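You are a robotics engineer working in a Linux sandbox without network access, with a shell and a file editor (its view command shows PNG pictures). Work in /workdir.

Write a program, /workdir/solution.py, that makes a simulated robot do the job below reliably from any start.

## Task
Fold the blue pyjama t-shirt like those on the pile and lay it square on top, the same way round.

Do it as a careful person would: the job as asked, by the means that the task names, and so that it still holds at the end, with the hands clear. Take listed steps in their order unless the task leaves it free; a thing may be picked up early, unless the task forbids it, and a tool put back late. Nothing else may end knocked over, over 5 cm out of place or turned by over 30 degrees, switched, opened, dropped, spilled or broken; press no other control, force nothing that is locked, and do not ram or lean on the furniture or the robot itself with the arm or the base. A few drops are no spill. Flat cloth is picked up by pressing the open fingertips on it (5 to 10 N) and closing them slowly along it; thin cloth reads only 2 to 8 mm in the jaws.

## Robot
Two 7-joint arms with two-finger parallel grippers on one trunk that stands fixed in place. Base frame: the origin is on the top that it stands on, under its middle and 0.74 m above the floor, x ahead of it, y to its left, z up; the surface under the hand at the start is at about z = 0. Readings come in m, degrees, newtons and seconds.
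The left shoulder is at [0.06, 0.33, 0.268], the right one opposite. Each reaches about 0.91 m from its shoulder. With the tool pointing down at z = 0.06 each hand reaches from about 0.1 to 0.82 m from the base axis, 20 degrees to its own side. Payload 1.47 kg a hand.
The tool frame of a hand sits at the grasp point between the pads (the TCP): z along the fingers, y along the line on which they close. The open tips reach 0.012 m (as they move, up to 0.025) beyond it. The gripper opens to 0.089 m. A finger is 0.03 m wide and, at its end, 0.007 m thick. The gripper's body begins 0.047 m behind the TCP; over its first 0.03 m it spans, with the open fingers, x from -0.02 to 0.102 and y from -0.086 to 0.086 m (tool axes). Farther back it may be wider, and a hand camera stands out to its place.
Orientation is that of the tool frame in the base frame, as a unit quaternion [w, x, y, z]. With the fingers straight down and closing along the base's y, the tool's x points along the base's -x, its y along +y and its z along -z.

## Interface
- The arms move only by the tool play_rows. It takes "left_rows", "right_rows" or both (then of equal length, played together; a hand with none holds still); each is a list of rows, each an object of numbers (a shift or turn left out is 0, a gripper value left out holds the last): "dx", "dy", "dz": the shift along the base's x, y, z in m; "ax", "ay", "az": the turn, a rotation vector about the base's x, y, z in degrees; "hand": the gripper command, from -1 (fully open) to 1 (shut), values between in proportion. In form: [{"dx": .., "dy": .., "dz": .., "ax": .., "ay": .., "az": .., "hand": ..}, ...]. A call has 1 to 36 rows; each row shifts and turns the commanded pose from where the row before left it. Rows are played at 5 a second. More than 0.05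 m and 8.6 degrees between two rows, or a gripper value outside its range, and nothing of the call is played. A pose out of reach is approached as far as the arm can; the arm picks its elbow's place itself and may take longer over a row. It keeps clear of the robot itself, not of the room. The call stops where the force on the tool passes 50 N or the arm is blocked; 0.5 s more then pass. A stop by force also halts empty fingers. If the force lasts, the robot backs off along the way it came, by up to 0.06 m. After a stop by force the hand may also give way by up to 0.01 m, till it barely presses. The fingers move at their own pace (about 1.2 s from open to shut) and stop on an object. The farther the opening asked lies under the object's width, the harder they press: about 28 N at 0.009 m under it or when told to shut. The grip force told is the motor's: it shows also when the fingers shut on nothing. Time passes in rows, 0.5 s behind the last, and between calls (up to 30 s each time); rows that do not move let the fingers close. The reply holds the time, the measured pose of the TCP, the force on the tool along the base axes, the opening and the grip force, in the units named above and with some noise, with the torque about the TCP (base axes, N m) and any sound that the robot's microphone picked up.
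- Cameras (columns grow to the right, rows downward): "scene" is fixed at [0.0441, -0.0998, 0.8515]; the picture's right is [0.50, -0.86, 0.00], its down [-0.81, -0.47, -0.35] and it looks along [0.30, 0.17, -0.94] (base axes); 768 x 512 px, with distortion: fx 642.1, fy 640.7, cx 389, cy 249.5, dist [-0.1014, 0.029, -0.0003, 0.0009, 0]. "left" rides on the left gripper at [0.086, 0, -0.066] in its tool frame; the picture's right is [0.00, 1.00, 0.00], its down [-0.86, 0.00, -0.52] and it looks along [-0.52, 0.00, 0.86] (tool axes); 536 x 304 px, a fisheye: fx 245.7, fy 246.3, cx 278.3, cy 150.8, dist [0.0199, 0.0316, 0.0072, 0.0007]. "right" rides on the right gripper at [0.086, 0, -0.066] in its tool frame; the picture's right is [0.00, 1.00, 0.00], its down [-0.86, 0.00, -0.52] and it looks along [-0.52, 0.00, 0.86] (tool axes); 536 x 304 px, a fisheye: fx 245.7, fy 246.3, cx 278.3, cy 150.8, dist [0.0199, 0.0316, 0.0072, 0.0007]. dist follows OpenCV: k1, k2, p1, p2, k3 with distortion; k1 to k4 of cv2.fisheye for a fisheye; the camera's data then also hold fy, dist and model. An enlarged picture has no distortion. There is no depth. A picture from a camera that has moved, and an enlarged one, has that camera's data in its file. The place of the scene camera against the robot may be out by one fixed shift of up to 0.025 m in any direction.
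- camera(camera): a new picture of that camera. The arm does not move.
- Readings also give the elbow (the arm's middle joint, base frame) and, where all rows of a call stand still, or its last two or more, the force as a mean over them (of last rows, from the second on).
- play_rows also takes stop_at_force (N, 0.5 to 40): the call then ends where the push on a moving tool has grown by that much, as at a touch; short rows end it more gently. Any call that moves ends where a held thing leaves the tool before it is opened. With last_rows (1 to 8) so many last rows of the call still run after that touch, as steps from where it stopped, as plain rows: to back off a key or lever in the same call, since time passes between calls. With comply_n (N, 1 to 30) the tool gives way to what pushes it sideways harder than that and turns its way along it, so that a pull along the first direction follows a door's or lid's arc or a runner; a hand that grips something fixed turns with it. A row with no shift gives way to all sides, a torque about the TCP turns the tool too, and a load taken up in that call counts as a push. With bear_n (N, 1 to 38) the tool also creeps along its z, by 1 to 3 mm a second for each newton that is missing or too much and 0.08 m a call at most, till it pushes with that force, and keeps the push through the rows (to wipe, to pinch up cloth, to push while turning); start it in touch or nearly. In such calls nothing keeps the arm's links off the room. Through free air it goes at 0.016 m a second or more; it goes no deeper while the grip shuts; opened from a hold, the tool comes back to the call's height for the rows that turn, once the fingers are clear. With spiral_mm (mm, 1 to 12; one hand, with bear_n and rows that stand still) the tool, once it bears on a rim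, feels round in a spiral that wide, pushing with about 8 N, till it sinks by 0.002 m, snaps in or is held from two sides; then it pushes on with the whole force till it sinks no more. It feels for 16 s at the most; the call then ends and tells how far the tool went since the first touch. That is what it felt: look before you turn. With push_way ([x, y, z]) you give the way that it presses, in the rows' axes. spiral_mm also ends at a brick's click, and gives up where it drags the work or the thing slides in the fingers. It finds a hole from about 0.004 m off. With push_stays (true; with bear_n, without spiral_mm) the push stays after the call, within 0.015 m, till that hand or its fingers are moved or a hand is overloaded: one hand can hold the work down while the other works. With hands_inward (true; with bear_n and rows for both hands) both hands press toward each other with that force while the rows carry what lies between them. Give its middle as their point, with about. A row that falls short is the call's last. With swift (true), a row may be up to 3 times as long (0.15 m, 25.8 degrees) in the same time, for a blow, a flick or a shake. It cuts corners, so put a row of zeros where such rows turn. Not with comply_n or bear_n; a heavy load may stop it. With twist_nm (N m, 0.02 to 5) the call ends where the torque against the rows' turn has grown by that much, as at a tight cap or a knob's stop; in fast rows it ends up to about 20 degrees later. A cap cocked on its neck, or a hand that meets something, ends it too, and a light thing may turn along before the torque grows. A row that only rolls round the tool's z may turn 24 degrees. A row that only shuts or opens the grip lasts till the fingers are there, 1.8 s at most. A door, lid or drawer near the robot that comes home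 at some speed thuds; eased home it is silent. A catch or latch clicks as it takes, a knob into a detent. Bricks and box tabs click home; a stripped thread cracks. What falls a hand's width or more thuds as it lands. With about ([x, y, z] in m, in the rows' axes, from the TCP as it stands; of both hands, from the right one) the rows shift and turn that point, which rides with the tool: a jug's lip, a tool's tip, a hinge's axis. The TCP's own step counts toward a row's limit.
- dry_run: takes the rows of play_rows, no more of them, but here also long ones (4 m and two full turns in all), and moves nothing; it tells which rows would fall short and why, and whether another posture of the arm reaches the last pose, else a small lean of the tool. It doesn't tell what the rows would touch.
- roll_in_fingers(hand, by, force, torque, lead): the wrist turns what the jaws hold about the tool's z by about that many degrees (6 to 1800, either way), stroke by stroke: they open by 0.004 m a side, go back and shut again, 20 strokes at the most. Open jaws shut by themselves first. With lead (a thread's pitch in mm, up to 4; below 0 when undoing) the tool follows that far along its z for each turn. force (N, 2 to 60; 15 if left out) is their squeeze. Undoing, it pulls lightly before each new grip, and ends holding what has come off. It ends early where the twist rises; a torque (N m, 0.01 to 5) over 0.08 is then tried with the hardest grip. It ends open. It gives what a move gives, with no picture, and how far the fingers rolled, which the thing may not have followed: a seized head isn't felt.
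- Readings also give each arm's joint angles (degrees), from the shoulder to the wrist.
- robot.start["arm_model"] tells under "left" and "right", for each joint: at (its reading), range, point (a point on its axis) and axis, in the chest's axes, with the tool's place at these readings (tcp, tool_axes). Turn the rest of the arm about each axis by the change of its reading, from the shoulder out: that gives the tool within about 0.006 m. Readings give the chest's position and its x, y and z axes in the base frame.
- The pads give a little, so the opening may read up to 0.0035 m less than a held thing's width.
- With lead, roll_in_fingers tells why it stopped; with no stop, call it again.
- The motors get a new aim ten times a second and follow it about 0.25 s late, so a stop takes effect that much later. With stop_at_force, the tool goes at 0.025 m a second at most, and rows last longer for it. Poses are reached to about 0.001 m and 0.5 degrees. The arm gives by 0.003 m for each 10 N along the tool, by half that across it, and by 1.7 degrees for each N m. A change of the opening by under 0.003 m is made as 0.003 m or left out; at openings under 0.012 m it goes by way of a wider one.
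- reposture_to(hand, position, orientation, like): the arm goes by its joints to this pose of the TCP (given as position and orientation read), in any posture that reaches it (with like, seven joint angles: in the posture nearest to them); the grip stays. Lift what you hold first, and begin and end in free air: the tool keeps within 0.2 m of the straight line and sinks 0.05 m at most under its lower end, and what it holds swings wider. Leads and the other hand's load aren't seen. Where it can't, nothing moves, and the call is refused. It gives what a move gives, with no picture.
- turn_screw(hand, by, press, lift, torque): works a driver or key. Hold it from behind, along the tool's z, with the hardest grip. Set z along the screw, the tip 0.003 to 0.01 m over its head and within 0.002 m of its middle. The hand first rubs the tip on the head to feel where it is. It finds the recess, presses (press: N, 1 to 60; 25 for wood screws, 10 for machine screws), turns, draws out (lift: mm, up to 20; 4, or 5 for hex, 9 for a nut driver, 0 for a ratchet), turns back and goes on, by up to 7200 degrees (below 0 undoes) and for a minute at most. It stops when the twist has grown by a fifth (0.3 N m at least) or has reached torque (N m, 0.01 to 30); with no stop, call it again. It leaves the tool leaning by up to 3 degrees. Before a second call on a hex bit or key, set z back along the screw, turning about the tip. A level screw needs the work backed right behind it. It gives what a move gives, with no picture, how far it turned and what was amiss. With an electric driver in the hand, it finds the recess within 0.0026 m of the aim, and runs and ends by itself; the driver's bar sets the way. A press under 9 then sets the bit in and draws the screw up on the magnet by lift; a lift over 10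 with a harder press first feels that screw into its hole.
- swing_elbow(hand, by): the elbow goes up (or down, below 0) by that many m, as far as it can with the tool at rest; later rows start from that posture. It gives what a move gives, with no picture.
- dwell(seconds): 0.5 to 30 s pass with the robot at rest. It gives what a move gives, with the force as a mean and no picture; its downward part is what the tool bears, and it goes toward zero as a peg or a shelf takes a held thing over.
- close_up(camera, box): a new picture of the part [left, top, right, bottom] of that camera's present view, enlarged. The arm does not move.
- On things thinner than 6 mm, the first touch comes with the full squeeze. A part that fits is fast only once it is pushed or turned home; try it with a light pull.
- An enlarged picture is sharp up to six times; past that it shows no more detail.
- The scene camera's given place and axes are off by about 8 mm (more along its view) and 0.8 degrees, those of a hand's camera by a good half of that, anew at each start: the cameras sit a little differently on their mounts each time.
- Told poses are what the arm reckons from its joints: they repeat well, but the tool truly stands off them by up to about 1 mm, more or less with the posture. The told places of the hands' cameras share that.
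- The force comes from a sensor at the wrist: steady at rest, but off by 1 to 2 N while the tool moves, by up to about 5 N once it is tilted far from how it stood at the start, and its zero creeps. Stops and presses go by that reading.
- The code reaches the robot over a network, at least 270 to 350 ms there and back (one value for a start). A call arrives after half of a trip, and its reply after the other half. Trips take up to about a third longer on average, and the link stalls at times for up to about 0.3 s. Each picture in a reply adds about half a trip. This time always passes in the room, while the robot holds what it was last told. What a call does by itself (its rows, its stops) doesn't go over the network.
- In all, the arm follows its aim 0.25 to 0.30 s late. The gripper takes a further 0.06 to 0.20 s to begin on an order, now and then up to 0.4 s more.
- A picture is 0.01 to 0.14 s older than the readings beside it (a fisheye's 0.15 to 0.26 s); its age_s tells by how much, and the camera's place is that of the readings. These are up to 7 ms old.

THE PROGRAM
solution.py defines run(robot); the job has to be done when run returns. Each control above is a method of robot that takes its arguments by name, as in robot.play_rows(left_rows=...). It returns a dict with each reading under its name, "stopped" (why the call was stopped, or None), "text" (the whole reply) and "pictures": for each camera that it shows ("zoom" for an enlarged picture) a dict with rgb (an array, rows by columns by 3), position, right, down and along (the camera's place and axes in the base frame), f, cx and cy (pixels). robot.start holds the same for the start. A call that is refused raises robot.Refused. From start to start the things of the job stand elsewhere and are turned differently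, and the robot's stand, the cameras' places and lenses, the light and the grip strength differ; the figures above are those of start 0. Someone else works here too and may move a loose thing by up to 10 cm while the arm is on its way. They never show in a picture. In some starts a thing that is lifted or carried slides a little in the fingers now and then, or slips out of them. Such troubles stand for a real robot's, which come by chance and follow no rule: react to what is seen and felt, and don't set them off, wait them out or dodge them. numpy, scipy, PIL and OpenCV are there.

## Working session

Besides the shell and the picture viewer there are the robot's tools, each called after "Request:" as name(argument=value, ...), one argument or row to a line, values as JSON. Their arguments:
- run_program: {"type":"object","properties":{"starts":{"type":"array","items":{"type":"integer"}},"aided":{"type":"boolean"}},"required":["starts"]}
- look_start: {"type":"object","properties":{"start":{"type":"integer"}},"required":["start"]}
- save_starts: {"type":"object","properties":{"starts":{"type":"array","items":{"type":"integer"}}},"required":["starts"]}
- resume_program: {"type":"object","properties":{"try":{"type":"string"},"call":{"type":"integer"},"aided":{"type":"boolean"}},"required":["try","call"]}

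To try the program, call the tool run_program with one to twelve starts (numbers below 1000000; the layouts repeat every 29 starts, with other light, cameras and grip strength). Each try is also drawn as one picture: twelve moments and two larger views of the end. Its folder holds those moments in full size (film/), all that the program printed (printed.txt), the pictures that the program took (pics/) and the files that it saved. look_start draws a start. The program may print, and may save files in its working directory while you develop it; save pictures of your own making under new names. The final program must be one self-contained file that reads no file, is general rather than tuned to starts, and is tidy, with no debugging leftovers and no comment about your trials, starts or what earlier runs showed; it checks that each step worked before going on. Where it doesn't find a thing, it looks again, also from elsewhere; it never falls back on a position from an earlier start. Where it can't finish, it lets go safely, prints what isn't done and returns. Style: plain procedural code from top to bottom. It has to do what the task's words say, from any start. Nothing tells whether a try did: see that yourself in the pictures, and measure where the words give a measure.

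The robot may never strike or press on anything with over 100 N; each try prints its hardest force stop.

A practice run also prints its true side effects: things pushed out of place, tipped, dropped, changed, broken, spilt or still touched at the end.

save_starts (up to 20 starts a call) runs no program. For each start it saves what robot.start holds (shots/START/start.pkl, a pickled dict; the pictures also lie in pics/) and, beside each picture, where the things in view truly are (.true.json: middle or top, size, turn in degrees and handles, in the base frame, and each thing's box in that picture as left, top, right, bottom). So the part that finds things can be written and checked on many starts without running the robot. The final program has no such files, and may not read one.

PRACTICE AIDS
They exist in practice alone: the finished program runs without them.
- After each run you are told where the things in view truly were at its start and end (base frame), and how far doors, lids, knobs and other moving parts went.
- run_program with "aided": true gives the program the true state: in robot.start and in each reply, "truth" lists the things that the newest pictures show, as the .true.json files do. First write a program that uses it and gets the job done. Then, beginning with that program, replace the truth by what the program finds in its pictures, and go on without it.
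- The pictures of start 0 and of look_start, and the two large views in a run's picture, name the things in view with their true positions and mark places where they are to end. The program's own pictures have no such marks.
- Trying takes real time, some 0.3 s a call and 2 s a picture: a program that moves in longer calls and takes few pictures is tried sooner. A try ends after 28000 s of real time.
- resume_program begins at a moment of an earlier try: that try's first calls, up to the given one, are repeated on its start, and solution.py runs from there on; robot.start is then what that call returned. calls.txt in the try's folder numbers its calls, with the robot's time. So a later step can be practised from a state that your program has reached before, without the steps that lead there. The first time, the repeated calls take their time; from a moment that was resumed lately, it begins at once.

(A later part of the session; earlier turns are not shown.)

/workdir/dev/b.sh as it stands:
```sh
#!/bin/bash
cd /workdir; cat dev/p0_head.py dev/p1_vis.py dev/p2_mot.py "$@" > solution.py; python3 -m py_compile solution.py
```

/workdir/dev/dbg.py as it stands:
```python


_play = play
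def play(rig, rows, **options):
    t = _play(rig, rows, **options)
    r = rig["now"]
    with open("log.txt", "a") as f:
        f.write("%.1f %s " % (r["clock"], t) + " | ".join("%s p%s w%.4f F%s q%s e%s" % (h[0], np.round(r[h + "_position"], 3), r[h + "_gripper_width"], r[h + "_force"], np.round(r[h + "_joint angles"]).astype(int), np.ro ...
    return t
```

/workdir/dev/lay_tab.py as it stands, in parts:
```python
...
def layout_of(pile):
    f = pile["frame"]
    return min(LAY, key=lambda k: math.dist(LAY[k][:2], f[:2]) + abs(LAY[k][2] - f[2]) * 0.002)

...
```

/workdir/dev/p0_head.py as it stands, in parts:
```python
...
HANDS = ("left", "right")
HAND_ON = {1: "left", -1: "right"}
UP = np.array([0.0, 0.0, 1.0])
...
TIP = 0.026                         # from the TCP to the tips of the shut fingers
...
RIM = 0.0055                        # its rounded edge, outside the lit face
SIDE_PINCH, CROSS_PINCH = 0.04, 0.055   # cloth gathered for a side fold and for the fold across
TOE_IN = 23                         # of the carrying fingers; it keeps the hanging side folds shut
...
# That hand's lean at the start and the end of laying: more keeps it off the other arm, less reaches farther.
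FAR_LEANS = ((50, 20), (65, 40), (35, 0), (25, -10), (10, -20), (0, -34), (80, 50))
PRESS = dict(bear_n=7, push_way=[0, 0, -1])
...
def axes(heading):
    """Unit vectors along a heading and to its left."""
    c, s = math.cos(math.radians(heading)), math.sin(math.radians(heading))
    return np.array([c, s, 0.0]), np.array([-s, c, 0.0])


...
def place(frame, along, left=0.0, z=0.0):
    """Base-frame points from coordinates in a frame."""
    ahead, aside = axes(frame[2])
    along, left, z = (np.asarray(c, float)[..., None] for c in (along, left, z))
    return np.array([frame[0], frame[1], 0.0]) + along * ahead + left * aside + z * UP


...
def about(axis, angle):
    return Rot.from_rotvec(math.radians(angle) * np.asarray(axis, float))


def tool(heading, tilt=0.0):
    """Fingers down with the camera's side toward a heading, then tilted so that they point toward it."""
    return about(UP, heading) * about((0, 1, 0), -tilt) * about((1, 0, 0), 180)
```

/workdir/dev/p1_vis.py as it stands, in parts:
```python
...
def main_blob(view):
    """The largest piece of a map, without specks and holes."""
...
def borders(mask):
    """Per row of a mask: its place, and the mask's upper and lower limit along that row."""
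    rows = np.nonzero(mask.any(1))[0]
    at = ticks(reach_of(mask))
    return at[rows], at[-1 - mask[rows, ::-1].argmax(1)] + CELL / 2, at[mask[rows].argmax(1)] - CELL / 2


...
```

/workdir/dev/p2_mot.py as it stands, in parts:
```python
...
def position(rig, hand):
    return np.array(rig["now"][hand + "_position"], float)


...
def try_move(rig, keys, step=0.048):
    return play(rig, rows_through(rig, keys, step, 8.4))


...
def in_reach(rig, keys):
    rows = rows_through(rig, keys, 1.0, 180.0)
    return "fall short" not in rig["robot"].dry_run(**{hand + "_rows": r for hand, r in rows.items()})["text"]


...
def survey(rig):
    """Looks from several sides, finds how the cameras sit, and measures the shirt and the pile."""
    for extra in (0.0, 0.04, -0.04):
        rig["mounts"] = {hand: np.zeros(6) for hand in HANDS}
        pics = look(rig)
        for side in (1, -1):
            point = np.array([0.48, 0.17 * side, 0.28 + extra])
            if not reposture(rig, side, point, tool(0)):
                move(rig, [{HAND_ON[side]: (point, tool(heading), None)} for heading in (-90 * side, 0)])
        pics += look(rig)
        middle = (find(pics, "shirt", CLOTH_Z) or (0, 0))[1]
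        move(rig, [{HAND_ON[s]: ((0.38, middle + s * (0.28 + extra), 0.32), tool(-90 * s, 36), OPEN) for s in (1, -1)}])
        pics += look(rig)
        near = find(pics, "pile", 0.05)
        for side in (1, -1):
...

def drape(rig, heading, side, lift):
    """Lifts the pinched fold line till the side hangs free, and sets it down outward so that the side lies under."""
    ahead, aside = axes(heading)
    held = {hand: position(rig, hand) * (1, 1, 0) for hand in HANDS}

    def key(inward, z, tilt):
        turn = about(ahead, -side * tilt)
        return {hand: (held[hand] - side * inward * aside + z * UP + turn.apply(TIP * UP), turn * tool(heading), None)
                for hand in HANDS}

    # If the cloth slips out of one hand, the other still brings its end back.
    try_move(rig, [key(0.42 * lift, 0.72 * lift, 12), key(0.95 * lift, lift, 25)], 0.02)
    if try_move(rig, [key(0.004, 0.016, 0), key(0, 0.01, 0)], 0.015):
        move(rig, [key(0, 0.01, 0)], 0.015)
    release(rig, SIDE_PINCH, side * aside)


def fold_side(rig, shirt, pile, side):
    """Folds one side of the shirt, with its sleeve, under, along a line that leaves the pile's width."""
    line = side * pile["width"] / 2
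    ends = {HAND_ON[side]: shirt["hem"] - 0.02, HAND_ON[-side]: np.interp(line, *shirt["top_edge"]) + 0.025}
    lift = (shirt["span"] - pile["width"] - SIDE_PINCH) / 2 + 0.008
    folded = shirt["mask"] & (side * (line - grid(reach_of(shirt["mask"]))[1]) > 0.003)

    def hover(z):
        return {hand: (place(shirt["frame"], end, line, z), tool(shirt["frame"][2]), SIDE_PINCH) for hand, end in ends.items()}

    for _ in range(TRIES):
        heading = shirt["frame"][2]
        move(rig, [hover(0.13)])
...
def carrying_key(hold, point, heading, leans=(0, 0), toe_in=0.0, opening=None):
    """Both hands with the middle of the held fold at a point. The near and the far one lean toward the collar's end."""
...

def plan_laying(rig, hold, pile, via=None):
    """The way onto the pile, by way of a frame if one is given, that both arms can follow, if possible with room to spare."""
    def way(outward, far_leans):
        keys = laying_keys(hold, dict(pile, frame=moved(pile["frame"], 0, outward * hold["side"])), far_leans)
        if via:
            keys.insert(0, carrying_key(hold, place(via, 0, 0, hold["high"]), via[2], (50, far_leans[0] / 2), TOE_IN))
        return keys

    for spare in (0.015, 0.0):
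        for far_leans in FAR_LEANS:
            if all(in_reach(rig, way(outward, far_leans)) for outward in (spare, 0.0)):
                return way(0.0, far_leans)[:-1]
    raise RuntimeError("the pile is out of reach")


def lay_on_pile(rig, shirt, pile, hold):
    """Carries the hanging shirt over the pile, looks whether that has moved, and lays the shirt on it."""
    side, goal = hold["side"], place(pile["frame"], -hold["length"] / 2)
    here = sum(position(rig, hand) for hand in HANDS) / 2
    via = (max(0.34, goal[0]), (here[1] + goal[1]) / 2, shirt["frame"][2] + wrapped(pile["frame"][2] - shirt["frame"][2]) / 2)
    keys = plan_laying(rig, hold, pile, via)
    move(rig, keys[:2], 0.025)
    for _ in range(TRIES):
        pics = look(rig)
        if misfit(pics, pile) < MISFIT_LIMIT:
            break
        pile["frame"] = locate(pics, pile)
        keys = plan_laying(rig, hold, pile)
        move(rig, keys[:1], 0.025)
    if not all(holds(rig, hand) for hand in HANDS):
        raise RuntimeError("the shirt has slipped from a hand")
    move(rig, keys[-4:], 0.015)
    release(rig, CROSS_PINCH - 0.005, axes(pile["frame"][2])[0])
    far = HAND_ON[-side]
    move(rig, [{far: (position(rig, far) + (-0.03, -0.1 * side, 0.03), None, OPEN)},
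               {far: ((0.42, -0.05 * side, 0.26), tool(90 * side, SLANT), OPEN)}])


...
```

```bash
cd /workdir && cp dev/p2_mot.py dev/p2_022.py && cp dev/p0_head.py dev/p0_022.py && python3 - <<'E'
s=open('dev/p2_mot.py').read()
old=s[s.index('def plan_laying('):s.index('def lay_on_pile(')]
new='''def plan_laying(rig, hold, pile, via=None):
    """The way onto the pile, by way of a frame if one is given, that both arms can follow, if possible with room to spare."""
    def way(far_leans, nearer=0.0, outward=0.0):
        keys = laying_keys(hold, dict(pile, frame=np.add(pile["frame"], (-nearer, outward * hold["side"], 0))), far_leans)
        if via:
            keys.insert(0, carrying_key(hold, place(via, 0, 0, hold["high"]), via[2], (50, far_leans[0] / 2), TOE_IN))
        return keys

    for spare in (0.015, 0.005, 0.0):
        for far_leans in FAR_LEANS:
            if in_reach(rig, way(far_leans, nearer=spare)) and in_reach(rig, way(far_leans, outward=spare)):
                return way(far_leans)[:-1]
    raise RuntimeError("the pile is out of reach")


'''
s=s.replace(old,new)
old=s[s.index('    def key(inward, z, tilt):'):s.index('    if try_move(rig, [key(0.004')]
new='''    def key(inward, z, tilt, extra=0.0):
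        turn = about(ahead, -side * tilt)
        points = {hand: held[hand] - side * inward * aside + z * UP + turn.apply(TIP * UP) for hand in HANDS}
        points[HAND_ON[-side]] += extra * UP
        return {hand: (point, turn * tool(heading), None) for hand, point in points.items()}

    # If the cloth slips out of one hand, the other still brings its end back.
    try_move(rig, [key(inward * lift, z * lift, tilt, extra) for inward, z, tilt, extra in ARCH], 0.02)
'''
s=s.replace(old,new)
open('dev/p2_mot.py','w').write(s)
h=open('dev/p0_head.py').read()
h=h.replace('((50, 20), (65, 40), (35, 0), (25, -10), (10, -20), (0, -34), (80, 50))','((50, 20), (65, 40), (90, 50), (35, 0), (25, -10), (10, -20), (0, -34))')
open('dev/p0_head.py','w').write(h)
E
cat > dev/x11.py <<'E'


def truth(rig, tag, f):
    for c in ("left", "right", "scene"):
        for t in rig["robot"].camera(camera=c).get("truth", []):
            if "blue" in t["name"]:
                q = np.array(t["own_corners"])
                print(tag, "top", t["top_z"], "lat", np.round(1e3 * (q - place(f, 0)) @ axes(f[2])[1]).astype(int)); return

ARCHES = [[(0.3, 0.55, 8, 0.062), (0.6, 0.85, 16, 0.042), (0.98, 1, 25, 0.02), (0.98, 1, 25, 0)],
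          [(0.42, 0.8, 12, 0), (0.75, 1.08, 20, 0), (1, 1.14, 25, 0), (1, 1, 25, 0)],
          [(0.25, 0.5, 8, 0.085), (0.6, 0.85, 16, 0.057), (1.03, 1, 25, 0.03), (1.03, 1, 25, 0)]]
VAR = {14: 0, 17: 1, 9: 2, 27: 0, 24: 1, 22: 2, 15: 0, 18: 1, 6: 2, 10: 0, 13: 1, 8: 2}
_survey = survey
def survey(rig):
    global ARCH
    shirt, pile = _survey(rig)
    k = layout_of(pile); v = VAR.get(k, k % 3); ARCH = ARCHES[v]; print("V", v)
    return shirt, pile

_silhouette = silhouette
def silhouette(pics, frame, z):
    v = _silhouette(pics, frame, z); a, l, r = borders(main_blob(v)); at = np.array([-.06, .01, .09])
    print("L", np.round(1e3 * np.interp(at, a, l)).astype(int), "R", np.round(-1e3 * np.interp(at, a, r)).astype(int), "max %.0f %.0f" % (1e3 * l.max(), -1e3 * r.min()), "ends %.0f %.0f" % (1e3 * a[0], 1e3 * a[-1]))
    return v

_pick_up = pick_up
def pick_up(rig, shirt, hold):
    truth(rig, "strip", shirt["frame"])
    _pick_up(rig, shirt, hold)

_laying_keys, _plan_laying, LAST = laying_keys, plan_laying, []
def laying_keys(hold, pile, far_leans):
    LAST.append(far_leans); return _laying_keys(hold, pile, far_leans)
def plan_laying(*a):
    k = _plan_laying(*a); print("leans", LAST[-1], len(LAST)); return k

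_inspect = inspect
def inspect(rig, pile, side):
    try: _inspect(rig, pile, side)
    except RuntimeError as e: print("Bad", e)
    truth(rig, "end", pile["frame"])

_print = print
def print(*a, **k):
    with open("out.txt", "a") as f: _print(*a, file=f)
    if str(a[0]).startswith("Not"): _print(*a)
E
cat > dev/sum2.sh <<'E'
#!/bin/bash
for d in runs/$(printf %03d $1)_start*; do echo "$(cat $d/out.txt | tr '\n' ' ' | tr -s ' ' | sed 's/Folded and on the pile: edges within/E/; s/the shirt is on the pile, but not neatly: edges within/E/; s/ m and size within/ S/; s/ m of the pile.s,/ J/; s/ m sticking out//; s/ top / /g; s/ lat / /g; s/0\.0//g') #${d##*start}"; done | sort
E
chmod +x dev/sum2.sh; dev/b.sh dev/dbg.py dev/lay_tab.py dev/x11.py
```

```text
(no output)
```

Request:
run_program(
  starts=[14,17,9,27,24,22,15,18,6,10,13,8],
  aided=true,
)

```text
start 14: the program ran to its end; ended at 142 s after 78 calls; force stops 0; side effects: none; picture: runs/024_start14/film.png
truly, at the start (base frame, m): blue pyjama t-shirt middle [0.284, -0.05, 0.002], its own corners (two of the hem, then the upper outer ends) [[0.526, -0.2, 0.002], [0.503, 0.132, 0.002], [0.152, 0.193, 0.003], [0.187, -0.31, 0.003]], the middle of its top edge [0.081, -0.065, 0.002], 100% lying open; folded yellow t-shirt middle [0.286, 0.419, 0.052], turned 61.0 degrees
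truly, at the end (base frame, m): blue pyjama t-shirt middle [0.294, 0.413, 0.075], its own corners (two of the hem, then the upper outer ends) [[0.225, 0.446, 0.07], [0.255, 0.466, 0.067], [0.266, 0.444, 0.069], [0.247, 0.459, 0.081]], the middle of its top edge [0.191, 0.461, 0.064], 30% lying open; folded yellow t-shirt middle [0.286, 0.419, 0.052], turned 61.0 degrees; folded green t-shirt middle [0.289, 0.423, 0.031], turned 62.0 degrees; folded grey t-shirt middle [0.281, 0.421, 0.01], turned 59.0 degrees

start 17: the program ran to its end; ended at 140 s after 76 calls; force stops 0; side effects: none; picture: runs/024_start17/film.png
truly, at the start (base frame, m): blue pyjama t-shirt middle [0.284, -0.05, 0.002], its own corners (two of the hem, then the upper outer ends) [[0.526, -0.2, 0.002], [0.503, 0.132, 0.002], [0.152, 0.193, 0.003], [0.187, -0.31, 0.003]], the middle of its top edge [0.081, -0.065, 0.002], 100% lying open; folded yellow t-shirt middle [0.277, 0.426, 0.052], turned 82.0 degrees; folded green t-shirt middle [0.274, 0.438, 0.031], turned 83.0 degrees; folded grey t-shirt middle [0.268, 0.435, 0.01], turned 80.0 degrees
truly, at the end (base frame, m): blue pyjama t-shirt middle [0.29, 0.424, 0.075], its own corners (two of the hem, then the upper outer ends) [[0.182, 0.391, 0.069], [0.212, 0.459, 0.071], [0.24, 0.397, 0.068], [0.238, 0.45, 0.082]], the middle of its top edge [0.184, 0.429, 0.064], 29% lying open; folded yellow t-shirt middle [0.277, 0.426, 0.052], turned 82.0 degrees; folded green t-shirt middle [0.274, 0.438, 0.031], turned 83.0 degrees; folded grey t-shirt middle [0.268, 0.435, 0.01], turned 80.0 degrees

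start 9: the program ran to its end; ended at 108 s after 61 calls; force stops 0; side effects: none; picture: runs/024_start9/film.png
truly, at the start (base frame, m): blue pyjama t-shirt middle [0.284, -0.05, 0.002], its own corners (two of the hem, then the upper outer ends) [[0.526, -0.2, 0.002], [0.503, 0.132, 0.002], [0.152, 0.193, 0.003], [0.187, -0.31, 0.003]], the middle of its top edge [0.081, -0.065, 0.002], 100% lying open; folded yellow t-shirt middle [0.289, 0.38, 0.052], turned 66.0 degrees; folded green t-shirt middle [0.29, 0.385, 0.031], turned 67.0 degrees; folded grey t-shirt middle [0.283, 0.38, 0.01], turned 65.0 degrees
truly, at the end (base frame, m): blue pyjama t-shirt middle [0.28, -0.063, 0.006], its own corners (two of the hem, then the upper outer ends) [[0.507, -0.19, 0.002], [0.511, -0.004, 0.002], [0.162, -0.075, 0.007], [0.155, -0.258, 0.002]], the middle of its top edge [0.086, -0.057, 0.002], 70% lying open; folded yellow t-shirt middle [0.289, 0.38, 0.052], turned 66.0 degrees; folded green t-shirt middle [0.29, 0.385, 0.031], turned 67.0 degrees; folded grey t-shirt middle [0.283, 0.38, 0.01], turned 65.0 degrees
Not done: the shirt's left side is not folded under

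start 27: the program ran to its end; ended at 135 s after 78 calls; force stops 0; side effects: none; picture: runs/024_start27/film.png
truly, at the start (base frame, m): blue pyjama t-shirt middle [0.284, -0.05, 0.002], its own corners (two of the hem, then the upper outer ends) [[0.526, -0.2, 0.002], [0.503, 0.132, 0.002], [0.152, 0.193, 0.003], [0.187, -0.31, 0.003]], the middle of its top edge [0.081, -0.065, 0.002], 100% lying open; folded yellow t-shirt middle [0.283, 0.365, 0.052], turned 69.0 degrees; folded green t-shirt middle [0.283, 0.373, 0.031], turned 71.0 degrees; folded grey t-shirt middle [0.276, 0.368, 0.01], turned 68.0 degrees
truly, at the end (base frame, m): blue pyjama t-shirt middle [0.293, 0.36, 0.074], its own corners (two of the hem, then the upper outer ends) [[0.202, 0.361, 0.071], [0.228, 0.406, 0.069], [0.247, 0.382, 0.075], [0.24, 0.377, 0.089]], the middle of its top edge [0.195, 0.397, 0.064], 30% lying open; folded yellow t-shirt middle [0.283, 0.365, 0.052], turned 69.0 degrees; folded green t-shirt middle [0.283, 0.373, 0.031], turned 71.0 degrees; folded grey t-shirt middle [0.276, 0.368, 0.01], turned 68.0 degrees

start 24: the program ran to its end; ended at 141 s after 76 calls; force stops 0; side effects: none; picture: runs/024_start24/film.png
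truly, at the start (base frame, m): blue pyjama t-shirt middle [0.284, -0.05, 0.002], its own corners (two of the hem, then the upper outer ends) [[0.526, -0.2, 0.002], [0.503, 0.132, 0.002], [0.152, 0.193, 0.003], [0.187, -0.31, 0.003]], the middle of its top edge [0.081, -0.065, 0.002], 100% lying open; folded yellow t-shirt middle [0.322, 0.43, 0.052], turned 70.0 degrees; folded green t-shirt middle [0.323, 0.439, 0.031], turned 71.0 degrees; folded grey t-shirt middle [0.316, 0.433, 0.01], turned 68.0 degrees
truly, at the end (base frame, m): blue pyjama t-shirt middle [0.331, 0.431, 0.075], its own corners (two of the hem, then the upper outer ends) [[0.233, 0.431, 0.079], [0.254, 0.502, 0.069], [0.265, 0.437, 0.07], [0.294, 0.472, 0.09]], the middle of its top edge [0.232, 0.465, 0.065], 29% lying open; folded yellow t-shirt middle [0.322, 0.43, 0.052], turned 70.0 degrees; folded green t-shirt middle [0.323, 0.439, 0.031], turned 71.0 degrees; folded grey t-shirt middle [0.316, 0.433, 0.01], turned 68.0 degrees

start 22: the program ran to its end; ended at 100 s after 59 calls; force stops 0; side effects: none; picture: runs/024_start22/film.png
truly, at the start (base frame, m): blue pyjama t-shirt middle [0.284, -0.05, 0.002], its own corners (two of the hem, then the upper outer ends) [[0.526, -0.2, 0.002], [0.503, 0.132, 0.002], [0.152, 0.193, 0.003], [0.187, -0.31, 0.003]], the middle of its top edge [0.081, -0.065, 0.002], 100% lying open
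truly, at the end (base frame, m): blue pyjama t-shirt middle [0.28, -0.067, 0.006], its own corners (two of the hem, then the upper outer ends) [[0.508, -0.195, 0.002], [0.511, -0.01, 0.002], [0.166, -0.084, 0.006], [0.156, -0.266, 0.002]], the middle of its top edge [0.085, -0.059, 0.002], 71% lying open; folded yellow t-shirt middle [0.329, 0.43, 0.052], turned 65.0 degrees; folded green t-shirt middle [0.33, 0.435, 0.031], turned 66.0 degrees; folded grey t-shirt middle [0.323, 0.43, 0.01], turned 63.0 degrees
Not done: the shirt's left side is not folded under

start 15: the program ran to its end; ended at 137 s after 76 calls; force stops 0; side effects: none; picture: runs/024_start15/film.png
truly, at the start (base frame, m): blue pyjama t-shirt middle [0.284, -0.05, 0.002], its own corners (two of the hem, then the upper outer ends) [[0.526, -0.2, 0.002], [0.503, 0.132, 0.002], [0.152, 0.193, 0.003], [0.187, -0.31, 0.003]], the middle of its top edge [0.081, -0.065, 0.002], 100% lying open; folded yellow t-shirt middle [0.275, 0.375, 0.052], turned 107.0 degrees; folded green t-shirt middle [0.269, 0.38, 0.031], turned 108.0 degrees; folded grey t-shirt middle [0.265, 0.37, 0.01], turned 105.0 degrees
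truly, at the end (base frame, m): blue pyjama t-shirt middle [0.288, 0.381, 0.076], its own corners (two of the hem, then the upper outer ends) [[0.207, 0.337, 0.079], [0.229, 0.373, 0.067], [0.234, 0.359, 0.081], [0.238, 0.365, 0.088]], the middle of its top edge [0.187, 0.368, 0.064], 28% lying open; folded yellow t-shirt middle [0.275, 0.375, 0.052], turned 107.0 degrees; folded green t-shirt middle [0.269, 0.38, 0.031], turned 108.0 degrees; folded grey t-shirt middle [0.265, 0.37, 0.01], turned 105.0 degrees

start 18: the program ran to its end; ended at 141 s after 79 calls; force stops 0; side effects: none; picture: runs/024_start18/film.png
truly, at the start (base frame, m): blue pyjama t-shirt middle [0.284, -0.05, 0.002], its own corners (two of the hem, then the upper outer ends) [[0.526, -0.2, 0.002], [0.503, 0.132, 0.002], [0.152, 0.193, 0.003], [0.187, -0.31, 0.003]], the middle of its top edge [0.081, -0.065, 0.002], 100% lying open; folded yellow t-shirt middle [0.331, 0.43, 0.052], turned 106.0 degrees
truly, at the end (base frame, m): blue pyjama t-shirt middle [0.341, 0.436, 0.076], its own corners (two of the hem, then the upper outer ends) [[0.262, 0.393, 0.077], [0.261, 0.413, 0.082], [0.29, 0.402, 0.078], [0.287, 0.444, 0.092]], the middle of its top edge [0.235, 0.408, 0.069], 28% lying open; folded yellow t-shirt middle [0.331, 0.43, 0.052], turned 106.0 degrees; folded green t-shirt middle [0.325, 0.434, 0.031], turned 107.0 degrees; folded grey t-shirt middle [0.321, 0.425, 0.01], turned 105.0 degrees

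start 6: the program ran to its end; ended at 101 s after 59 calls; force stops 0; side effects: none; picture: runs/024_start6/film.png
truly, at the start (base frame, m): blue pyjama t-shirt middle [0.284, -0.05, 0.002], its own corners (two of the hem, then the upper outer ends) [[0.526, -0.2, 0.002], [0.503, 0.132, 0.002], [0.152, 0.193, 0.003], [0.187, -0.31, 0.003]], the middle of its top edge [0.081, -0.065, 0.002], 100% lying open
truly, at the end (base frame, m): blue pyjama t-shirt middle [0.281, -0.066, 0.006], its own corners (two of the hem, then the upper outer ends) [[0.511, -0.187, 0.002], [0.51, -0.007, 0.002], [0.168, -0.083, 0.005], [0.161, -0.266, 0.003]], the middle of its top edge [0.087, -0.06, 0.002], 71% lying open; folded yellow t-shirt middle [0.394, 0.432, 0.052], turned 106.0 degrees; folded green t-shirt middle [0.388, 0.436, 0.031], turned 107.0 degrees; folded grey t-shirt middle [0.384, 0.427, 0.01], turned 105.0 degrees
Not done: the shirt's left side is not folded under

start 10: the program ran to its end; ended at 142 s after 76 calls; force stops 0; side effects: none; picture: runs/024_start10/film.png
truly, at the start (base frame, m): blue pyjama t-shirt middle [0.284, -0.05, 0.002], its own corners (two of the hem, then the upper outer ends) [[0.526, -0.2, 0.002], [0.503, 0.132, 0.002], [0.152, 0.193, 0.003], [0.187, -0.31, 0.003]], the middle of its top edge [0.081, -0.065, 0.002], 100% lying open; folded yellow t-shirt middle [0.342, 0.418, 0.052], turned 66.0 degrees; folded green t-shirt middle [0.343, 0.424, 0.031], turned 67.0 degrees; folded grey t-shirt middle [0.336, 0.419, 0.01], turned 65.0 degrees
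truly, at the end (base frame, m): blue pyjama t-shirt middle [0.353, 0.415, 0.075], its own corners (two of the hem, then the upper outer ends) [[0.254, 0.427, 0.075], [0.291, 0.433, 0.072], [0.301, 0.421, 0.075], [0.299, 0.456, 0.093]], the middle of its top edge [0.259, 0.463, 0.065], 29% lying open; folded yellow t-shirt middle [0.342, 0.418, 0.052], turned 66.0 degrees; folded green t-shirt middle [0.343, 0.424, 0.031], turned 67.0 degrees; folded grey t-shirt middle [0.336, 0.419, 0.01], turned 65.0 degrees

start 13: the program ran to its end; ended at 135 s after 76 calls; force stops 0; side effects: none; picture: runs/024_start13/film.png
truly, at the start (base frame, m): blue pyjama t-shirt middle [0.284, -0.05, 0.002], its own corners (two of the hem, then the upper outer ends) [[0.526, -0.2, 0.002], [0.503, 0.132, 0.002], [0.152, 0.193, 0.003], [0.187, -0.31, 0.003]], the middle of its top edge [0.081, -0.065, 0.002], 100% lying open; folded yellow t-shirt middle [0.304, 0.353, 0.052], turned 86.0 degrees; folded green t-shirt middle [0.301, 0.362, 0.031], turned 87.0 degrees; folded grey t-shirt middle [0.296, 0.359, 0.01], turned 85.0 degrees
truly, at the end (base frame, m): blue pyjama t-shirt middle [0.319, 0.359, 0.075], its own corners (two of the hem, then the upper outer ends) [[0.22, 0.349, 0.072], [0.234, 0.383, 0.071], [0.263, 0.36, 0.072], [0.274, 0.401, 0.091]], the middle of its top edge [0.21, 0.364, 0.064], 28% lying open; folded yellow t-shirt middle [0.304, 0.353, 0.052], turned 86.0 degrees; folded green t-shirt middle [0.301, 0.362, 0.031], turned 87.0 degrees; folded grey t-shirt middle [0.296, 0.359, 0.01], turned 85.0 degrees

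start 8: the program ran to its end; ended at 105 s after 59 calls; force stops 0; side effects: none; picture: runs/024_start8/film.png
truly, at the start (base frame, m): blue pyjama t-shirt middle [0.284, -0.05, 0.002], its own corners (two of the hem, then the upper outer ends) [[0.526, -0.2, 0.002], [0.503, 0.132, 0.002], [0.152, 0.193, 0.003], [0.187, -0.31, 0.003]], the middle of its top edge [0.081, -0.065, 0.002], 100% lying open; folded yellow t-shirt middle [0.324, 0.404, 0.052], turned 120.0 degrees; folded green t-shirt middle [0.319, 0.412, 0.031], turned 122.0 degrees; folded grey t-shirt middle [0.317, 0.404, 0.01], turned 119.0 degrees
truly, at the end (base frame, m): blue pyjama t-shirt middle [0.279, -0.063, 0.006], its own corners (two of the hem, then the upper outer ends) [[0.506, -0.196, 0.002], [0.506, -0.004, 0.001], [0.165, -0.083, 0.01], [0.153, -0.26, 0.002]], the middle of its top edge [0.086, -0.056, 0.002], 72% lying open; folded yellow t-shirt middle [0.324, 0.404, 0.052], turned 120.0 degrees; folded green t-shirt middle [0.319, 0.412, 0.031], turned 122.0 degrees; folded grey t-shirt middle [0.317, 0.404, 0.01], turned 119.0 degrees
Not done: the shirt's left side is not folded under
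```

```bash
cd /workdir && dev/sum2.sh 24
```

```text
V 0 strip 24 [-30 36 -47 44] leans (90, 50) 5 L [91 93 93] R [101 97 89] max 97 105 ends -118 114 E 09 S 09 J 10 end 96 [-4 27 13 17]  #14
V 0 strip 25 [-37 24 -50 26] leans (50, 20) 3 L [99 97 93] R [105 97 89] max 101 105 ends -108 120 E 10 S 15 J 12 end 0.104 [-17 11 -4 1]  #15
V 0 strip 26 [-28 17 -46 38] leans (50, 20) 3 L [97 97 93] R [103 93 83] max 99 103 ends -112 118 E 08 S 11 J 12 end 99 [-27 -7 -14 17]  #10
V 0 strip 27 [-38 30 -46 36] leans (90, 50) 5 L [99 97 91] R [111 103 91] max 101 111 ends -112 118 E 14 S 19 J 14 end 99 [-28 23 6 -1]  #27
V 1 strip 2 [-39 57 -45 48] leans (50, 20) 3 L [95 95 95] R [109 99 85] max 99 109 ends -108 120 E 12 S 15 J 14 end 97 [-46 25 -33 19]  #17
V 1 strip 23 [-26 51 -52 51] leans (50, 20) 3 L [101 97 93] R [91 85 83] max 101 93 ends -108 122 E 10 S 05 J 08 end 97 [-10 25 3 44]  #13
V 1 strip 23 [-28 24 -53 40] leans (35, 0) 6 L [103 101 91] R [85 83 83] max 103 87 ends -110 116 E 09 S 03 J 04 end 0.102 [-16 4 -15 26]  #18
V 1 strip 24 [-29 38 -51 47] leans (50, 20) 3 L [109 101 89] R [99 93 83] max 109 101 ends -110 116 E 14 S 21 J 10 end 95 [-29 45 -13 30]  #24
V 2 Not done: the shirt's left side is not folded under  #22
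V 2 Not done: the shirt's left side is not folded under  #6
V 2 Not done: the shirt's left side is not folded under  #8
V 2 Not done: the shirt's left side is not folded under  #9
```

```bash
cd /workdir; python3 - <<'E'
s=open('dev/p2_mot.py').read()
old=s[s.index('def drape('):s.index('    if try_move(rig, [key(0.004')]
new='''def drape(rig, heading, side, lift, clearance):
    """Lifts the pinched fold line till the side hangs free, and sets it down outward so that the side lies under."""
    ahead, aside = axes(heading)
    held = {hand: position(rig, hand) * (1, 1, 0) for hand in HANDS}

    def key(inward, z, tilt):
        turn = about(ahead, -side * tilt)
        return {hand: (held[hand] - side * inward * aside + z * UP + turn.apply(TIP * UP), turn * tool(heading), None)
                for hand in HANDS}

    # If the cloth slips out of one hand, the other still brings its end back.
    try_move(rig, [key(0.42 * lift, 0.72 * lift + clearance / 2, 12), key(0.75 * lift, 0.92 * lift + clearance, 20),
                   key(0.98 * lift, lift + clearance, 25), key(0.98 * lift, lift, 25)], 0.02)
'''
s=s.replace(old,new)
s=s.replace('''def fold_side(rig, shirt, pile, side):
    """Folds one side of the shirt, with its sleeve, under, along a line that leaves the pile's width."""
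    line = side * pile["width"] / 2
''','''def fold_side(rig, shirt, width, side, clearance):
    """Folds one side of the shirt under, for a strip of this width. Its sleeve passes inward with this clearance."""
    line = side * width / 2
''').replace('(shirt["span"] - pile["width"] - SIDE_PINCH)','(shirt["span"] - width - SIDE_PINCH)').replace('drape(rig, heading, side, lift)\n        result','drape(rig, heading, side, lift, clearance)\n        result')
old=s[s.index('        for side in (1, -1):\n            fold_side'):s.index('        pick_up(rig, shirt, hold)\n        lay')]
new='''        width, length = pile["width"] - SPREAD, max(pile["length"] - 0.003, (shirt["hem"] - shirt["collar"]) / 2)
        fold_side(rig, shirt, width, side=1, clearance=0.0)
        fold_side(rig, shirt, width, side=-1, clearance=0.02)  # over the first sleeve
        hold = dict(side=1 if pile["frame"][1] > 0 else -1, apart=width / 2 - 0.03, length=length, high=pile["top"] + length)
'''
s=s.replace(old,new)
open('dev/p2_mot.py','w').write(s)
h=open('dev/p0_head.py').read()
h=h.replace('SIDE_PINCH, CROSS_PINCH =','SPREAD = 0.006                      # how much a folded shirt widens as it is laid down\nSIDE_PINCH, CROSS_PINCH =')
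open('dev/p0_head.py','w').write(h)
x=open('dev/x11.py').read()
x=x[:x.index('ARCHES =')]+'''VAR = {14: 0, 17: 1, 9: 1, 27: 0, 24: 1, 22: 0, 15: 1, 18: 0, 6: 1, 10: 0, 23: 1, 19: 0}
_survey = survey
def survey(rig):
    global TOE_IN
    shirt, pile = _survey(rig)
    k = layout_of(pile); v = VAR.get(k, k % 2); TOE_IN = (23, 29)[v]; print("V", v, "w %.3f" % pile["width"])
    return shirt, pile

_misfit = misfit
def misfit(pics, thing):
    m = _misfit(pics, thing); print("m%.0f" % (1e3 * m)); return m

'''+x[x.index('_silhouette ='):]
open('dev/x12.py','w').write(x)
E
dev/b.sh dev/dbg.py dev/lay_tab.py dev/x12.py; grep -n "clearance" solution.py | wc -l
```

```text
8
```

Request:
run_program(
  starts=[43,46,38,56,53,51,44,47,35,39,52,48],
  aided=true,
)

```text
start 43: the program ran to its end; ended at 141 s after 78 calls; force stops 0; side effects: none; picture: runs/025_start43/film.png
truly, at the start (base frame, m): blue pyjama t-shirt middle [0.284, -0.05, 0.002], its own corners (two of the hem, then the upper outer ends) [[0.526, -0.2, 0.002], [0.503, 0.132, 0.002], [0.152, 0.193, 0.003], [0.187, -0.31, 0.003]], the middle of its top edge [0.081, -0.065, 0.002], 100% lying open; folded yellow t-shirt middle [0.286, 0.419, 0.052], turned 61.0 degrees; folded green t-shirt middle [0.289, 0.423, 0.031], turned 62.0 degrees; folded grey t-shirt middle [0.281, 0.421, 0.01], turned 59.0 degrees
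truly, at the end (base frame, m): blue pyjama t-shirt middle [0.293, 0.414, 0.075], its own corners (two of the hem, then the upper outer ends) [[0.208, 0.446, 0.077], [0.225, 0.476, 0.067], [0.257, 0.434, 0.068], [0.234, 0.452, 0.078]], the middle of its top edge [0.209, 0.476, 0.065], 29% lying open; folded yellow t-shirt middle [0.286, 0.419, 0.052], turned 61.0 degrees; folded green t-shirt middle [0.289, 0.423, 0.031], turned 62.0 degrees; folded grey t-shirt middle [0.281, 0.421, 0.01], turned 59.0 degrees

start 46: the program ran to its end; ended at 137 s after 76 calls; force stops 0; side effects: none; picture: runs/025_start46/film.png
truly, at the start (base frame, m): blue pyjama t-shirt middle [0.284, -0.05, 0.002], its own corners (two of the hem, then the upper outer ends) [[0.526, -0.2, 0.002], [0.503, 0.132, 0.002], [0.152, 0.193, 0.003], [0.187, -0.31, 0.003]], the middle of its top edge [0.081, -0.065, 0.002], 100% lying open; folded yellow t-shirt middle [0.277, 0.426, 0.052], turned 82.0 degrees; folded green t-shirt middle [0.274, 0.438, 0.031], turned 83.0 degrees; folded grey t-shirt middle [0.268, 0.435, 0.01], turned 80.0 degrees
truly, at the end (base frame, m): blue pyjama t-shirt middle [0.289, 0.428, 0.076], its own corners (two of the hem, then the upper outer ends) [[0.193, 0.411, 0.072], [0.225, 0.467, 0.072], [0.25, 0.443, 0.074], [0.248, 0.459, 0.092]], the middle of its top edge [0.186, 0.449, 0.064], 29% lying open; folded yellow t-shirt middle [0.277, 0.426, 0.052], turned 82.0 degrees; folded green t-shirt middle [0.274, 0.438, 0.031], turned 83.0 degrees; folded grey t-shirt middle [0.268, 0.435, 0.01], turned 80.0 degrees

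start 38: the program ran to its end; ended at 139 s after 77 calls; force stops 0; side effects: none; picture: runs/025_start38/film.png
truly, at the start (base frame, m): blue pyjama t-shirt middle [0.284, -0.05, 0.002], its own corners (two of the hem, then the upper outer ends) [[0.526, -0.2, 0.002], [0.503, 0.132, 0.002], [0.152, 0.193, 0.003], [0.187, -0.31, 0.003]], the middle of its top edge [0.081, -0.065, 0.002], 100% lying open; folded yellow t-shirt middle [0.289, 0.38, 0.052], turned 66.0 degrees; folded green t-shirt middle [0.29, 0.385, 0.031], turned 67.0 degrees; folded grey t-shirt middle [0.283, 0.38, 0.01], turned 65.0 degrees
truly, at the end (base frame, m): blue pyjama t-shirt middle [0.297, 0.376, 0.075], its own corners (two of the hem, then the upper outer ends) [[0.193, 0.383, 0.07], [0.245, 0.428, 0.078], [0.258, 0.405, 0.079], [0.266, 0.426, 0.089]], the middle of its top edge [0.198, 0.412, 0.064], 28% lying open; folded yellow t-shirt middle [0.289, 0.379, 0.052], turned 66.0 degrees; folded green t-shirt middle [0.291, 0.385, 0.031], turned 67.0 degrees; folded grey t-shirt middle [0.283, 0.38, 0.01], turned 65.0 degrees

start 56: the program ran to its end; ended at 142 s after 78 calls; force stops 0; side effects: none; picture: runs/025_start56/film.png
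truly, at the start (base frame, m): blue pyjama t-shirt middle [0.284, -0.05, 0.002], its own corners (two of the hem, then the upper outer ends) [[0.526, -0.2, 0.002], [0.503, 0.132, 0.002], [0.152, 0.193, 0.003], [0.187, -0.31, 0.003]], the middle of its top edge [0.081, -0.065, 0.002], 100% lying open; folded yellow t-shirt middle [0.283, 0.365, 0.052], turned 69.0 degrees; folded green t-shirt middle [0.283, 0.373, 0.031], turned 71.0 degrees; folded grey t-shirt middle [0.276, 0.368, 0.01], turned 68.0 degrees
truly, at the end (base frame, m): blue pyjama t-shirt middle [0.29, 0.362, 0.075], its own corners (two of the hem, then the upper outer ends) [[0.19, 0.368, 0.07], [0.22, 0.391, 0.076], [0.244, 0.375, 0.068], [0.219, 0.396, 0.081]], the middle of its top edge [0.196, 0.398, 0.064], 28% lying open; folded yellow t-shirt middle [0.283, 0.365, 0.052], turned 69.0 degrees; folded green t-shirt middle [0.283, 0.373, 0.031], turned 71.0 degrees; folded grey t-shirt middle [0.276, 0.368, 0.01], turned 68.0 degrees

start 53: the program ran to its end; ended at 138 s after 76 calls; force stops 0; side effects: none; picture: runs/025_start53/film.png
truly, at the start (base frame, m): blue pyjama t-shirt middle [0.284, -0.05, 0.002], its own corners (two of the hem, then the upper outer ends) [[0.526, -0.2, 0.002], [0.503, 0.132, 0.002], [0.152, 0.193, 0.003], [0.187, -0.31, 0.003]], the middle of its top edge [0.081, -0.065, 0.002], 100% lying open; folded yellow t-shirt middle [0.322, 0.43, 0.052], turned 70.0 degrees; folded green t-shirt middle [0.323, 0.439, 0.031], turned 71.0 degrees; folded grey t-shirt middle [0.316, 0.433, 0.01], turned 68.0 degrees
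truly, at the end (base frame, m): blue pyjama t-shirt middle [0.334, 0.424, 0.076], its own corners (two of the hem, then the upper outer ends) [[0.228, 0.435, 0.067], [0.261, 0.454, 0.07], [0.297, 0.431, 0.067], [0.309, 0.481, 0.088]], the middle of its top edge [0.231, 0.463, 0.064], 28% lying open; folded yellow t-shirt middle [0.322, 0.43, 0.052], turned 70.0 degrees; folded green t-shirt middle [0.323, 0.439, 0.031], turned 71.0 degrees; folded grey t-shirt middle [0.316, 0.433, 0.01], turned 68.0 degrees

start 51: the program ran to its end; ended at 139 s after 76 calls; force stops 0; side effects: none; picture: runs/025_start51/film.png
truly, at the start (base frame, m): blue pyjama t-shirt middle [0.284, -0.05, 0.002], its own corners (two of the hem, then the upper outer ends) [[0.526, -0.2, 0.002], [0.503, 0.132, 0.002], [0.152, 0.193, 0.003], [0.187, -0.31, 0.003]], the middle of its top edge [0.081, -0.065, 0.002], 100% lying open; folded yellow t-shirt middle [0.329, 0.43, 0.052], turned 65.0 degrees; folded green t-shirt middle [0.33, 0.435, 0.031], turned 66.0 degrees
truly, at the end (base frame, m): blue pyjama t-shirt middle [0.339, 0.425, 0.076], its own corners (two of the hem, then the upper outer ends) [[0.262, 0.446, 0.079], [0.27, 0.457, 0.079], [0.289, 0.448, 0.077], [0.318, 0.49, 0.082]], the middle of its top edge [0.237, 0.468, 0.073], 27% lying open; folded yellow t-shirt middle [0.329, 0.43, 0.052], turned 65.0 degrees; folded green t-shirt middle [0.33, 0.435, 0.031], turned 66.0 degrees; folded grey t-shirt middle [0.323, 0.43, 0.01], turned 63.0 degrees

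start 44: the program ran to its end; ended at 147 s after 76 calls; force stops 0; side effects: none; picture: runs/025_start44/film.png
truly, at the start (base frame, m): blue pyjama t-shirt middle [0.284, -0.05, 0.002], its own corners (two of the hem, then the upper outer ends) [[0.526, -0.2, 0.002], [0.503, 0.132, 0.002], [0.152, 0.193, 0.003], [0.187, -0.31, 0.003]], the middle of its top edge [0.081, -0.065, 0.002], 100% lying open; folded yellow t-shirt middle [0.275, 0.375, 0.052], turned 107.0 degrees; folded green t-shirt middle [0.269, 0.38, 0.031], turned 108.0 degrees; folded grey t-shirt middle [0.265, 0.37, 0.01], turned 105.0 degrees
truly, at the end (base frame, m): blue pyjama t-shirt middle [0.286, 0.378, 0.075], its own corners (two of the hem, then the upper outer ends) [[0.208, 0.326, 0.081], [0.21, 0.361, 0.074], [0.246, 0.376, 0.08], [0.226, 0.403, 0.088]], the middle of its top edge [0.188, 0.338, 0.064], 28% lying open; folded yellow t-shirt middle [0.275, 0.375, 0.052], turned 107.0 degrees; folded green t-shirt middle [0.269, 0.38, 0.031], turned 108.0 degrees; folded grey t-shirt middle [0.265, 0.37, 0.01], turned 105.0 degrees

start 47: the program ran to its end; ended at 146 s after 79 calls; force stops 0; side effects: none; picture: runs/025_start47/film.png
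truly, at the start (base frame, m): blue pyjama t-shirt middle [0.284, -0.05, 0.002], its own corners (two of the hem, then the upper outer ends) [[0.526, -0.2, 0.002], [0.503, 0.132, 0.002], [0.152, 0.193, 0.003], [0.187, -0.31, 0.003]], the middle of its top edge [0.081, -0.065, 0.002], 100% lying open; folded yellow t-shirt middle [0.331, 0.43, 0.052], turned 106.0 degrees
truly, at the end (base frame, m): blue pyjama t-shirt middle [0.343, 0.434, 0.075], its own corners (two of the hem, then the upper outer ends) [[0.261, 0.374, 0.074], [0.275, 0.402, 0.081], [0.303, 0.409, 0.067], [0.282, 0.458, 0.085]], the middle of its top edge [0.245, 0.406, 0.064], 27% lying open; folded yellow t-shirt middle [0.331, 0.43, 0.052], turned 106.0 degrees; folded green t-shirt middle [0.325, 0.434, 0.031], turned 107.0 degrees; folded grey t-shirt middle [0.321, 0.425, 0.01], turned 105.0 degrees

start 35: the program ran to its end; ended at 147 s after 81 calls; force stops 0; side effects: none; picture: runs/025_start35/film.png
truly, at the start (base frame, m): blue pyjama t-shirt middle [0.284, -0.05, 0.002], its own corners (two of the hem, then the upper outer ends) [[0.527, -0.2, 0.002], [0.503, 0.132, 0.002], [0.152, 0.193, 0.003], [0.187, -0.31, 0.003]], the middle of its top edge [0.081, -0.065, 0.002], 100% lying open; folded yellow t-shirt middle [0.394, 0.432, 0.052], turned 106.0 degrees; folded green t-shirt middle [0.388, 0.436, 0.031], turned 107.0 degrees; folded grey t-shirt middle [0.384, 0.427, 0.01], turned 105.0 degrees
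truly, at the end (base frame, m): blue pyjama t-shirt middle [0.406, 0.44, 0.076], its own corners (two of the hem, then the upper outer ends) [[0.331, 0.406, 0.075], [0.308, 0.426, 0.068], [0.38, 0.412, 0.07], [0.357, 0.489, 0.08]], the middle of its top edge [0.301, 0.415, 0.064], 26% lying open; folded yellow t-shirt middle [0.394, 0.432, 0.052], turned 106.0 degrees; folded green t-shirt middle [0.388, 0.436, 0.031], turned 107.0 degrees; folded grey t-shirt middle [0.384, 0.427, 0.01], turned 105.0 degrees

start 39: the program ran to its end; ended at 144 s after 76 calls; force stops 0; side effects: none; picture: runs/025_start39/film.png
truly, at the start (base frame, m): blue pyjama t-shirt middle [0.284, -0.05, 0.002], its own corners (two of the hem, then the upper outer ends) [[0.527, -0.2, 0.002], [0.503, 0.132, 0.002], [0.152, 0.193, 0.003], [0.187, -0.31, 0.003]], the middle of its top edge [0.081, -0.065, 0.002], 100% lying open; folded yellow t-shirt middle [0.342, 0.418, 0.052], turned 66.0 degrees; folded green t-shirt middle [0.343, 0.424, 0.031], turned 67.0 degrees; folded grey t-shirt middle [0.336, 0.419, 0.01], turned 65.0 degrees
truly, at the end (base frame, m): blue pyjama t-shirt middle [0.351, 0.417, 0.075], its own corners (two of the hem, then the upper outer ends) [[0.266, 0.443, 0.073], [0.27, 0.468, 0.07], [0.314, 0.413, 0.067], [0.327, 0.478, 0.082]], the middle of its top edge [0.259, 0.466, 0.064], 27% lying open; folded yellow t-shirt middle [0.342, 0.418, 0.052], turned 66.0 degrees; folded green t-shirt middle [0.343, 0.424, 0.031], turned 67.0 degrees; folded grey t-shirt middle [0.336, 0.419, 0.01], turned 65.0 degrees

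start 52: the program ran to its end; ended at 138 s after 79 calls; force stops 0; side effects: none; picture: runs/025_start52/film.png
truly, at the start (base frame, m): blue pyjama t-shirt middle [0.284, -0.05, 0.002], its own corners (two of the hem, then the upper outer ends) [[0.526, -0.2, 0.002], [0.503, 0.132, 0.002], [0.152, 0.193, 0.003], [0.187, -0.31, 0.003]], the middle of its top edge [0.081, -0.065, 0.002], 100% lying open; folded yellow t-shirt middle [0.391, 0.348, 0.052], turned 107.0 degrees; folded green t-shirt middle [0.384, 0.353, 0.031], turned 108.0 degrees; folded grey t-shirt middle [0.381, 0.344, 0.01], turned 106.0 degrees
truly, at the end (base frame, m): blue pyjama t-shirt middle [0.399, 0.355, 0.076], its own corners (two of the hem, then the upper outer ends) [[0.341, 0.327, 0.087], [0.317, 0.331, 0.068], [0.364, 0.335, 0.07], [0.33, 0.38, 0.087]], the middle of its top edge [0.3, 0.339, 0.064], 27% lying open; folded yellow t-shirt middle [0.391, 0.348, 0.052], turned 107.0 degrees; folded green t-shirt middle [0.384, 0.353, 0.031], turned 108.0 degrees; folded grey t-shirt middle [0.381, 0.344, 0.01], turned 106.0 degrees

start 48: the program ran to its end; ended at 139 s after 76 calls; force stops 0; side effects: none; picture: runs/025_start48/film.png
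truly, at the start (base frame, m): blue pyjama t-shirt middle [0.284, -0.05, 0.002], its own corners (two of the hem, then the upper outer ends) [[0.526, -0.2, 0.002], [0.503, 0.132, 0.002], [0.152, 0.193, 0.003], [0.187, -0.31, 0.003]], the middle of its top edge [0.081, -0.065, 0.002], 100% lying open; folded yellow t-shirt middle [0.33, 0.331, 0.052], turned 83.0 degrees; folded green t-shirt middle [0.327, 0.343, 0.031], turned 84.0 degrees; folded grey t-shirt middle [0.322, 0.339, 0.01], turned 81.0 degrees
truly, at the end (base frame, m): blue pyjama t-shirt middle [0.343, 0.332, 0.076], its own corners (two of the hem, then the upper outer ends) [[0.269, 0.324, 0.083], [0.27, 0.339, 0.071], [0.298, 0.318, 0.07], [0.298, 0.382, 0.086]], the middle of its top edge [0.238, 0.347, 0.064], 27% lying open; folded yellow t-shirt middle [0.33, 0.331, 0.052], turned 83.0 degrees; folded green t-shirt middle [0.327, 0.343, 0.031], turned 84.0 degrees; folded grey t-shirt middle [0.322, 0.339, 0.01], turned 81.0 degrees
```

```bash
cd /workdir && dev/sum2.sh 25
```

```text
V 0 w 0.189 m10 m9 strip 26 [-33 23 -45 46] leans (35, 0) 6 m7 L [91 91 89] R [93 85 83] max 93 93 ends -110 118 E 06 S 03 J 08 end 0.1 [-34 -11 -13 40]  #47
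V 0 w 0.189 m12 m11 strip 27 [-24 24 -32 36] leans (50, 20) 3 m13 L [95 93 89] R [87 83 79] max 97 89 ends -112 118 E 06 S 03 J 06 end 99 [-14 1 -18 46]  #48
V 0 w 0.189 m8 m12 strip 23 [-25 30 -56 54] leans (50, 20) 3 m5 L [95 93 91] R [87 83 83] max 95 89 ends -110 114 E 06 S 05 J 06 end 98 [ -7 18 -16 49]  #39
V 0 w 0.193 m7 m10 strip 2 [-28 34 -61 53] leans (50, 20) 3 m9 L [97 93 91] R [87 83 85] max 97 89 ends -114 118 E 08 S 07 J 04 end 0.1 [-10 3 2 52]  #51
V 0 w 0.193 m7 m12 strip 23 [-29 46 32 48] leans (90, 50) 5 m5 L [97 95 93] R [107 95 85] max 99 107 ends -110 116 E 10 S 13 J 14 end 95 [-12 22 0 5]  #43
V 0 w 0.193 m7 m9 strip 25 [-31 25 -44 38] leans (90, 50) 5 m5 L [97 97 89] R [105 93 87] max 99 109 ends -110 118 Bad E 12 S 15 J 18 end 98 [-28 4 -4 8]  #56
V 1 w 0.187 m7 m9 strip 26 [-28 22 -70 51] leans (25, -10) 8 m5 L [95 93 89] R [77 83 81] max 95 83 ends -106 116 E 10 S 09 J 04 end 97 [ -7 19 -15 65]  #35
V 1 w 0.189 m9 m10 strip 22 [-28 28 -60 57] leans (35, 0) 6 m9 L [91 91 89] R [91 83 83] max 93 91 ends -108 114 E 07 S 07 J 08 end 0.101 [-7 4 -7 47]  #52
V 1 w 0.191 m7 m12 strip 22 [-29 26 92 52] leans (50, 20) 3 m12 L [87 91 91] R [103 93 87] max 93 103 ends -110 118 E 08 S 05 J 12 end 98 [-27 6 10 41]  #44
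V 1 w 0.193 m5 m9 strip 22 [-31 27 -39 44] leans (50, 20) 3 m11 L [95 91 89] R [93 91 93] max 95 95 ends -114 116 E 03 S 03 J 04 end 99 [-26 3 -8 44]  #53
V 1 w 0.193 m9 m9 strip 22 [-34 51 87 50] leans (65, 40) 4 m5 L [95 91 89] R [97 93 87] max 95 97 ends -116 116 E 02 S 03 J 04 end 0.102 [-33 28 12 34]  #38
V 1 w 0.197 m7 m11 strip 25 [-50 59 -50 39] leans (50, 20) 3 m9 L [105 101 95] R [95 91 91] max 105 97 ends -110 118 E 08 S 07 J 06 end 0.1 [-25 35 14 29]  #46
```

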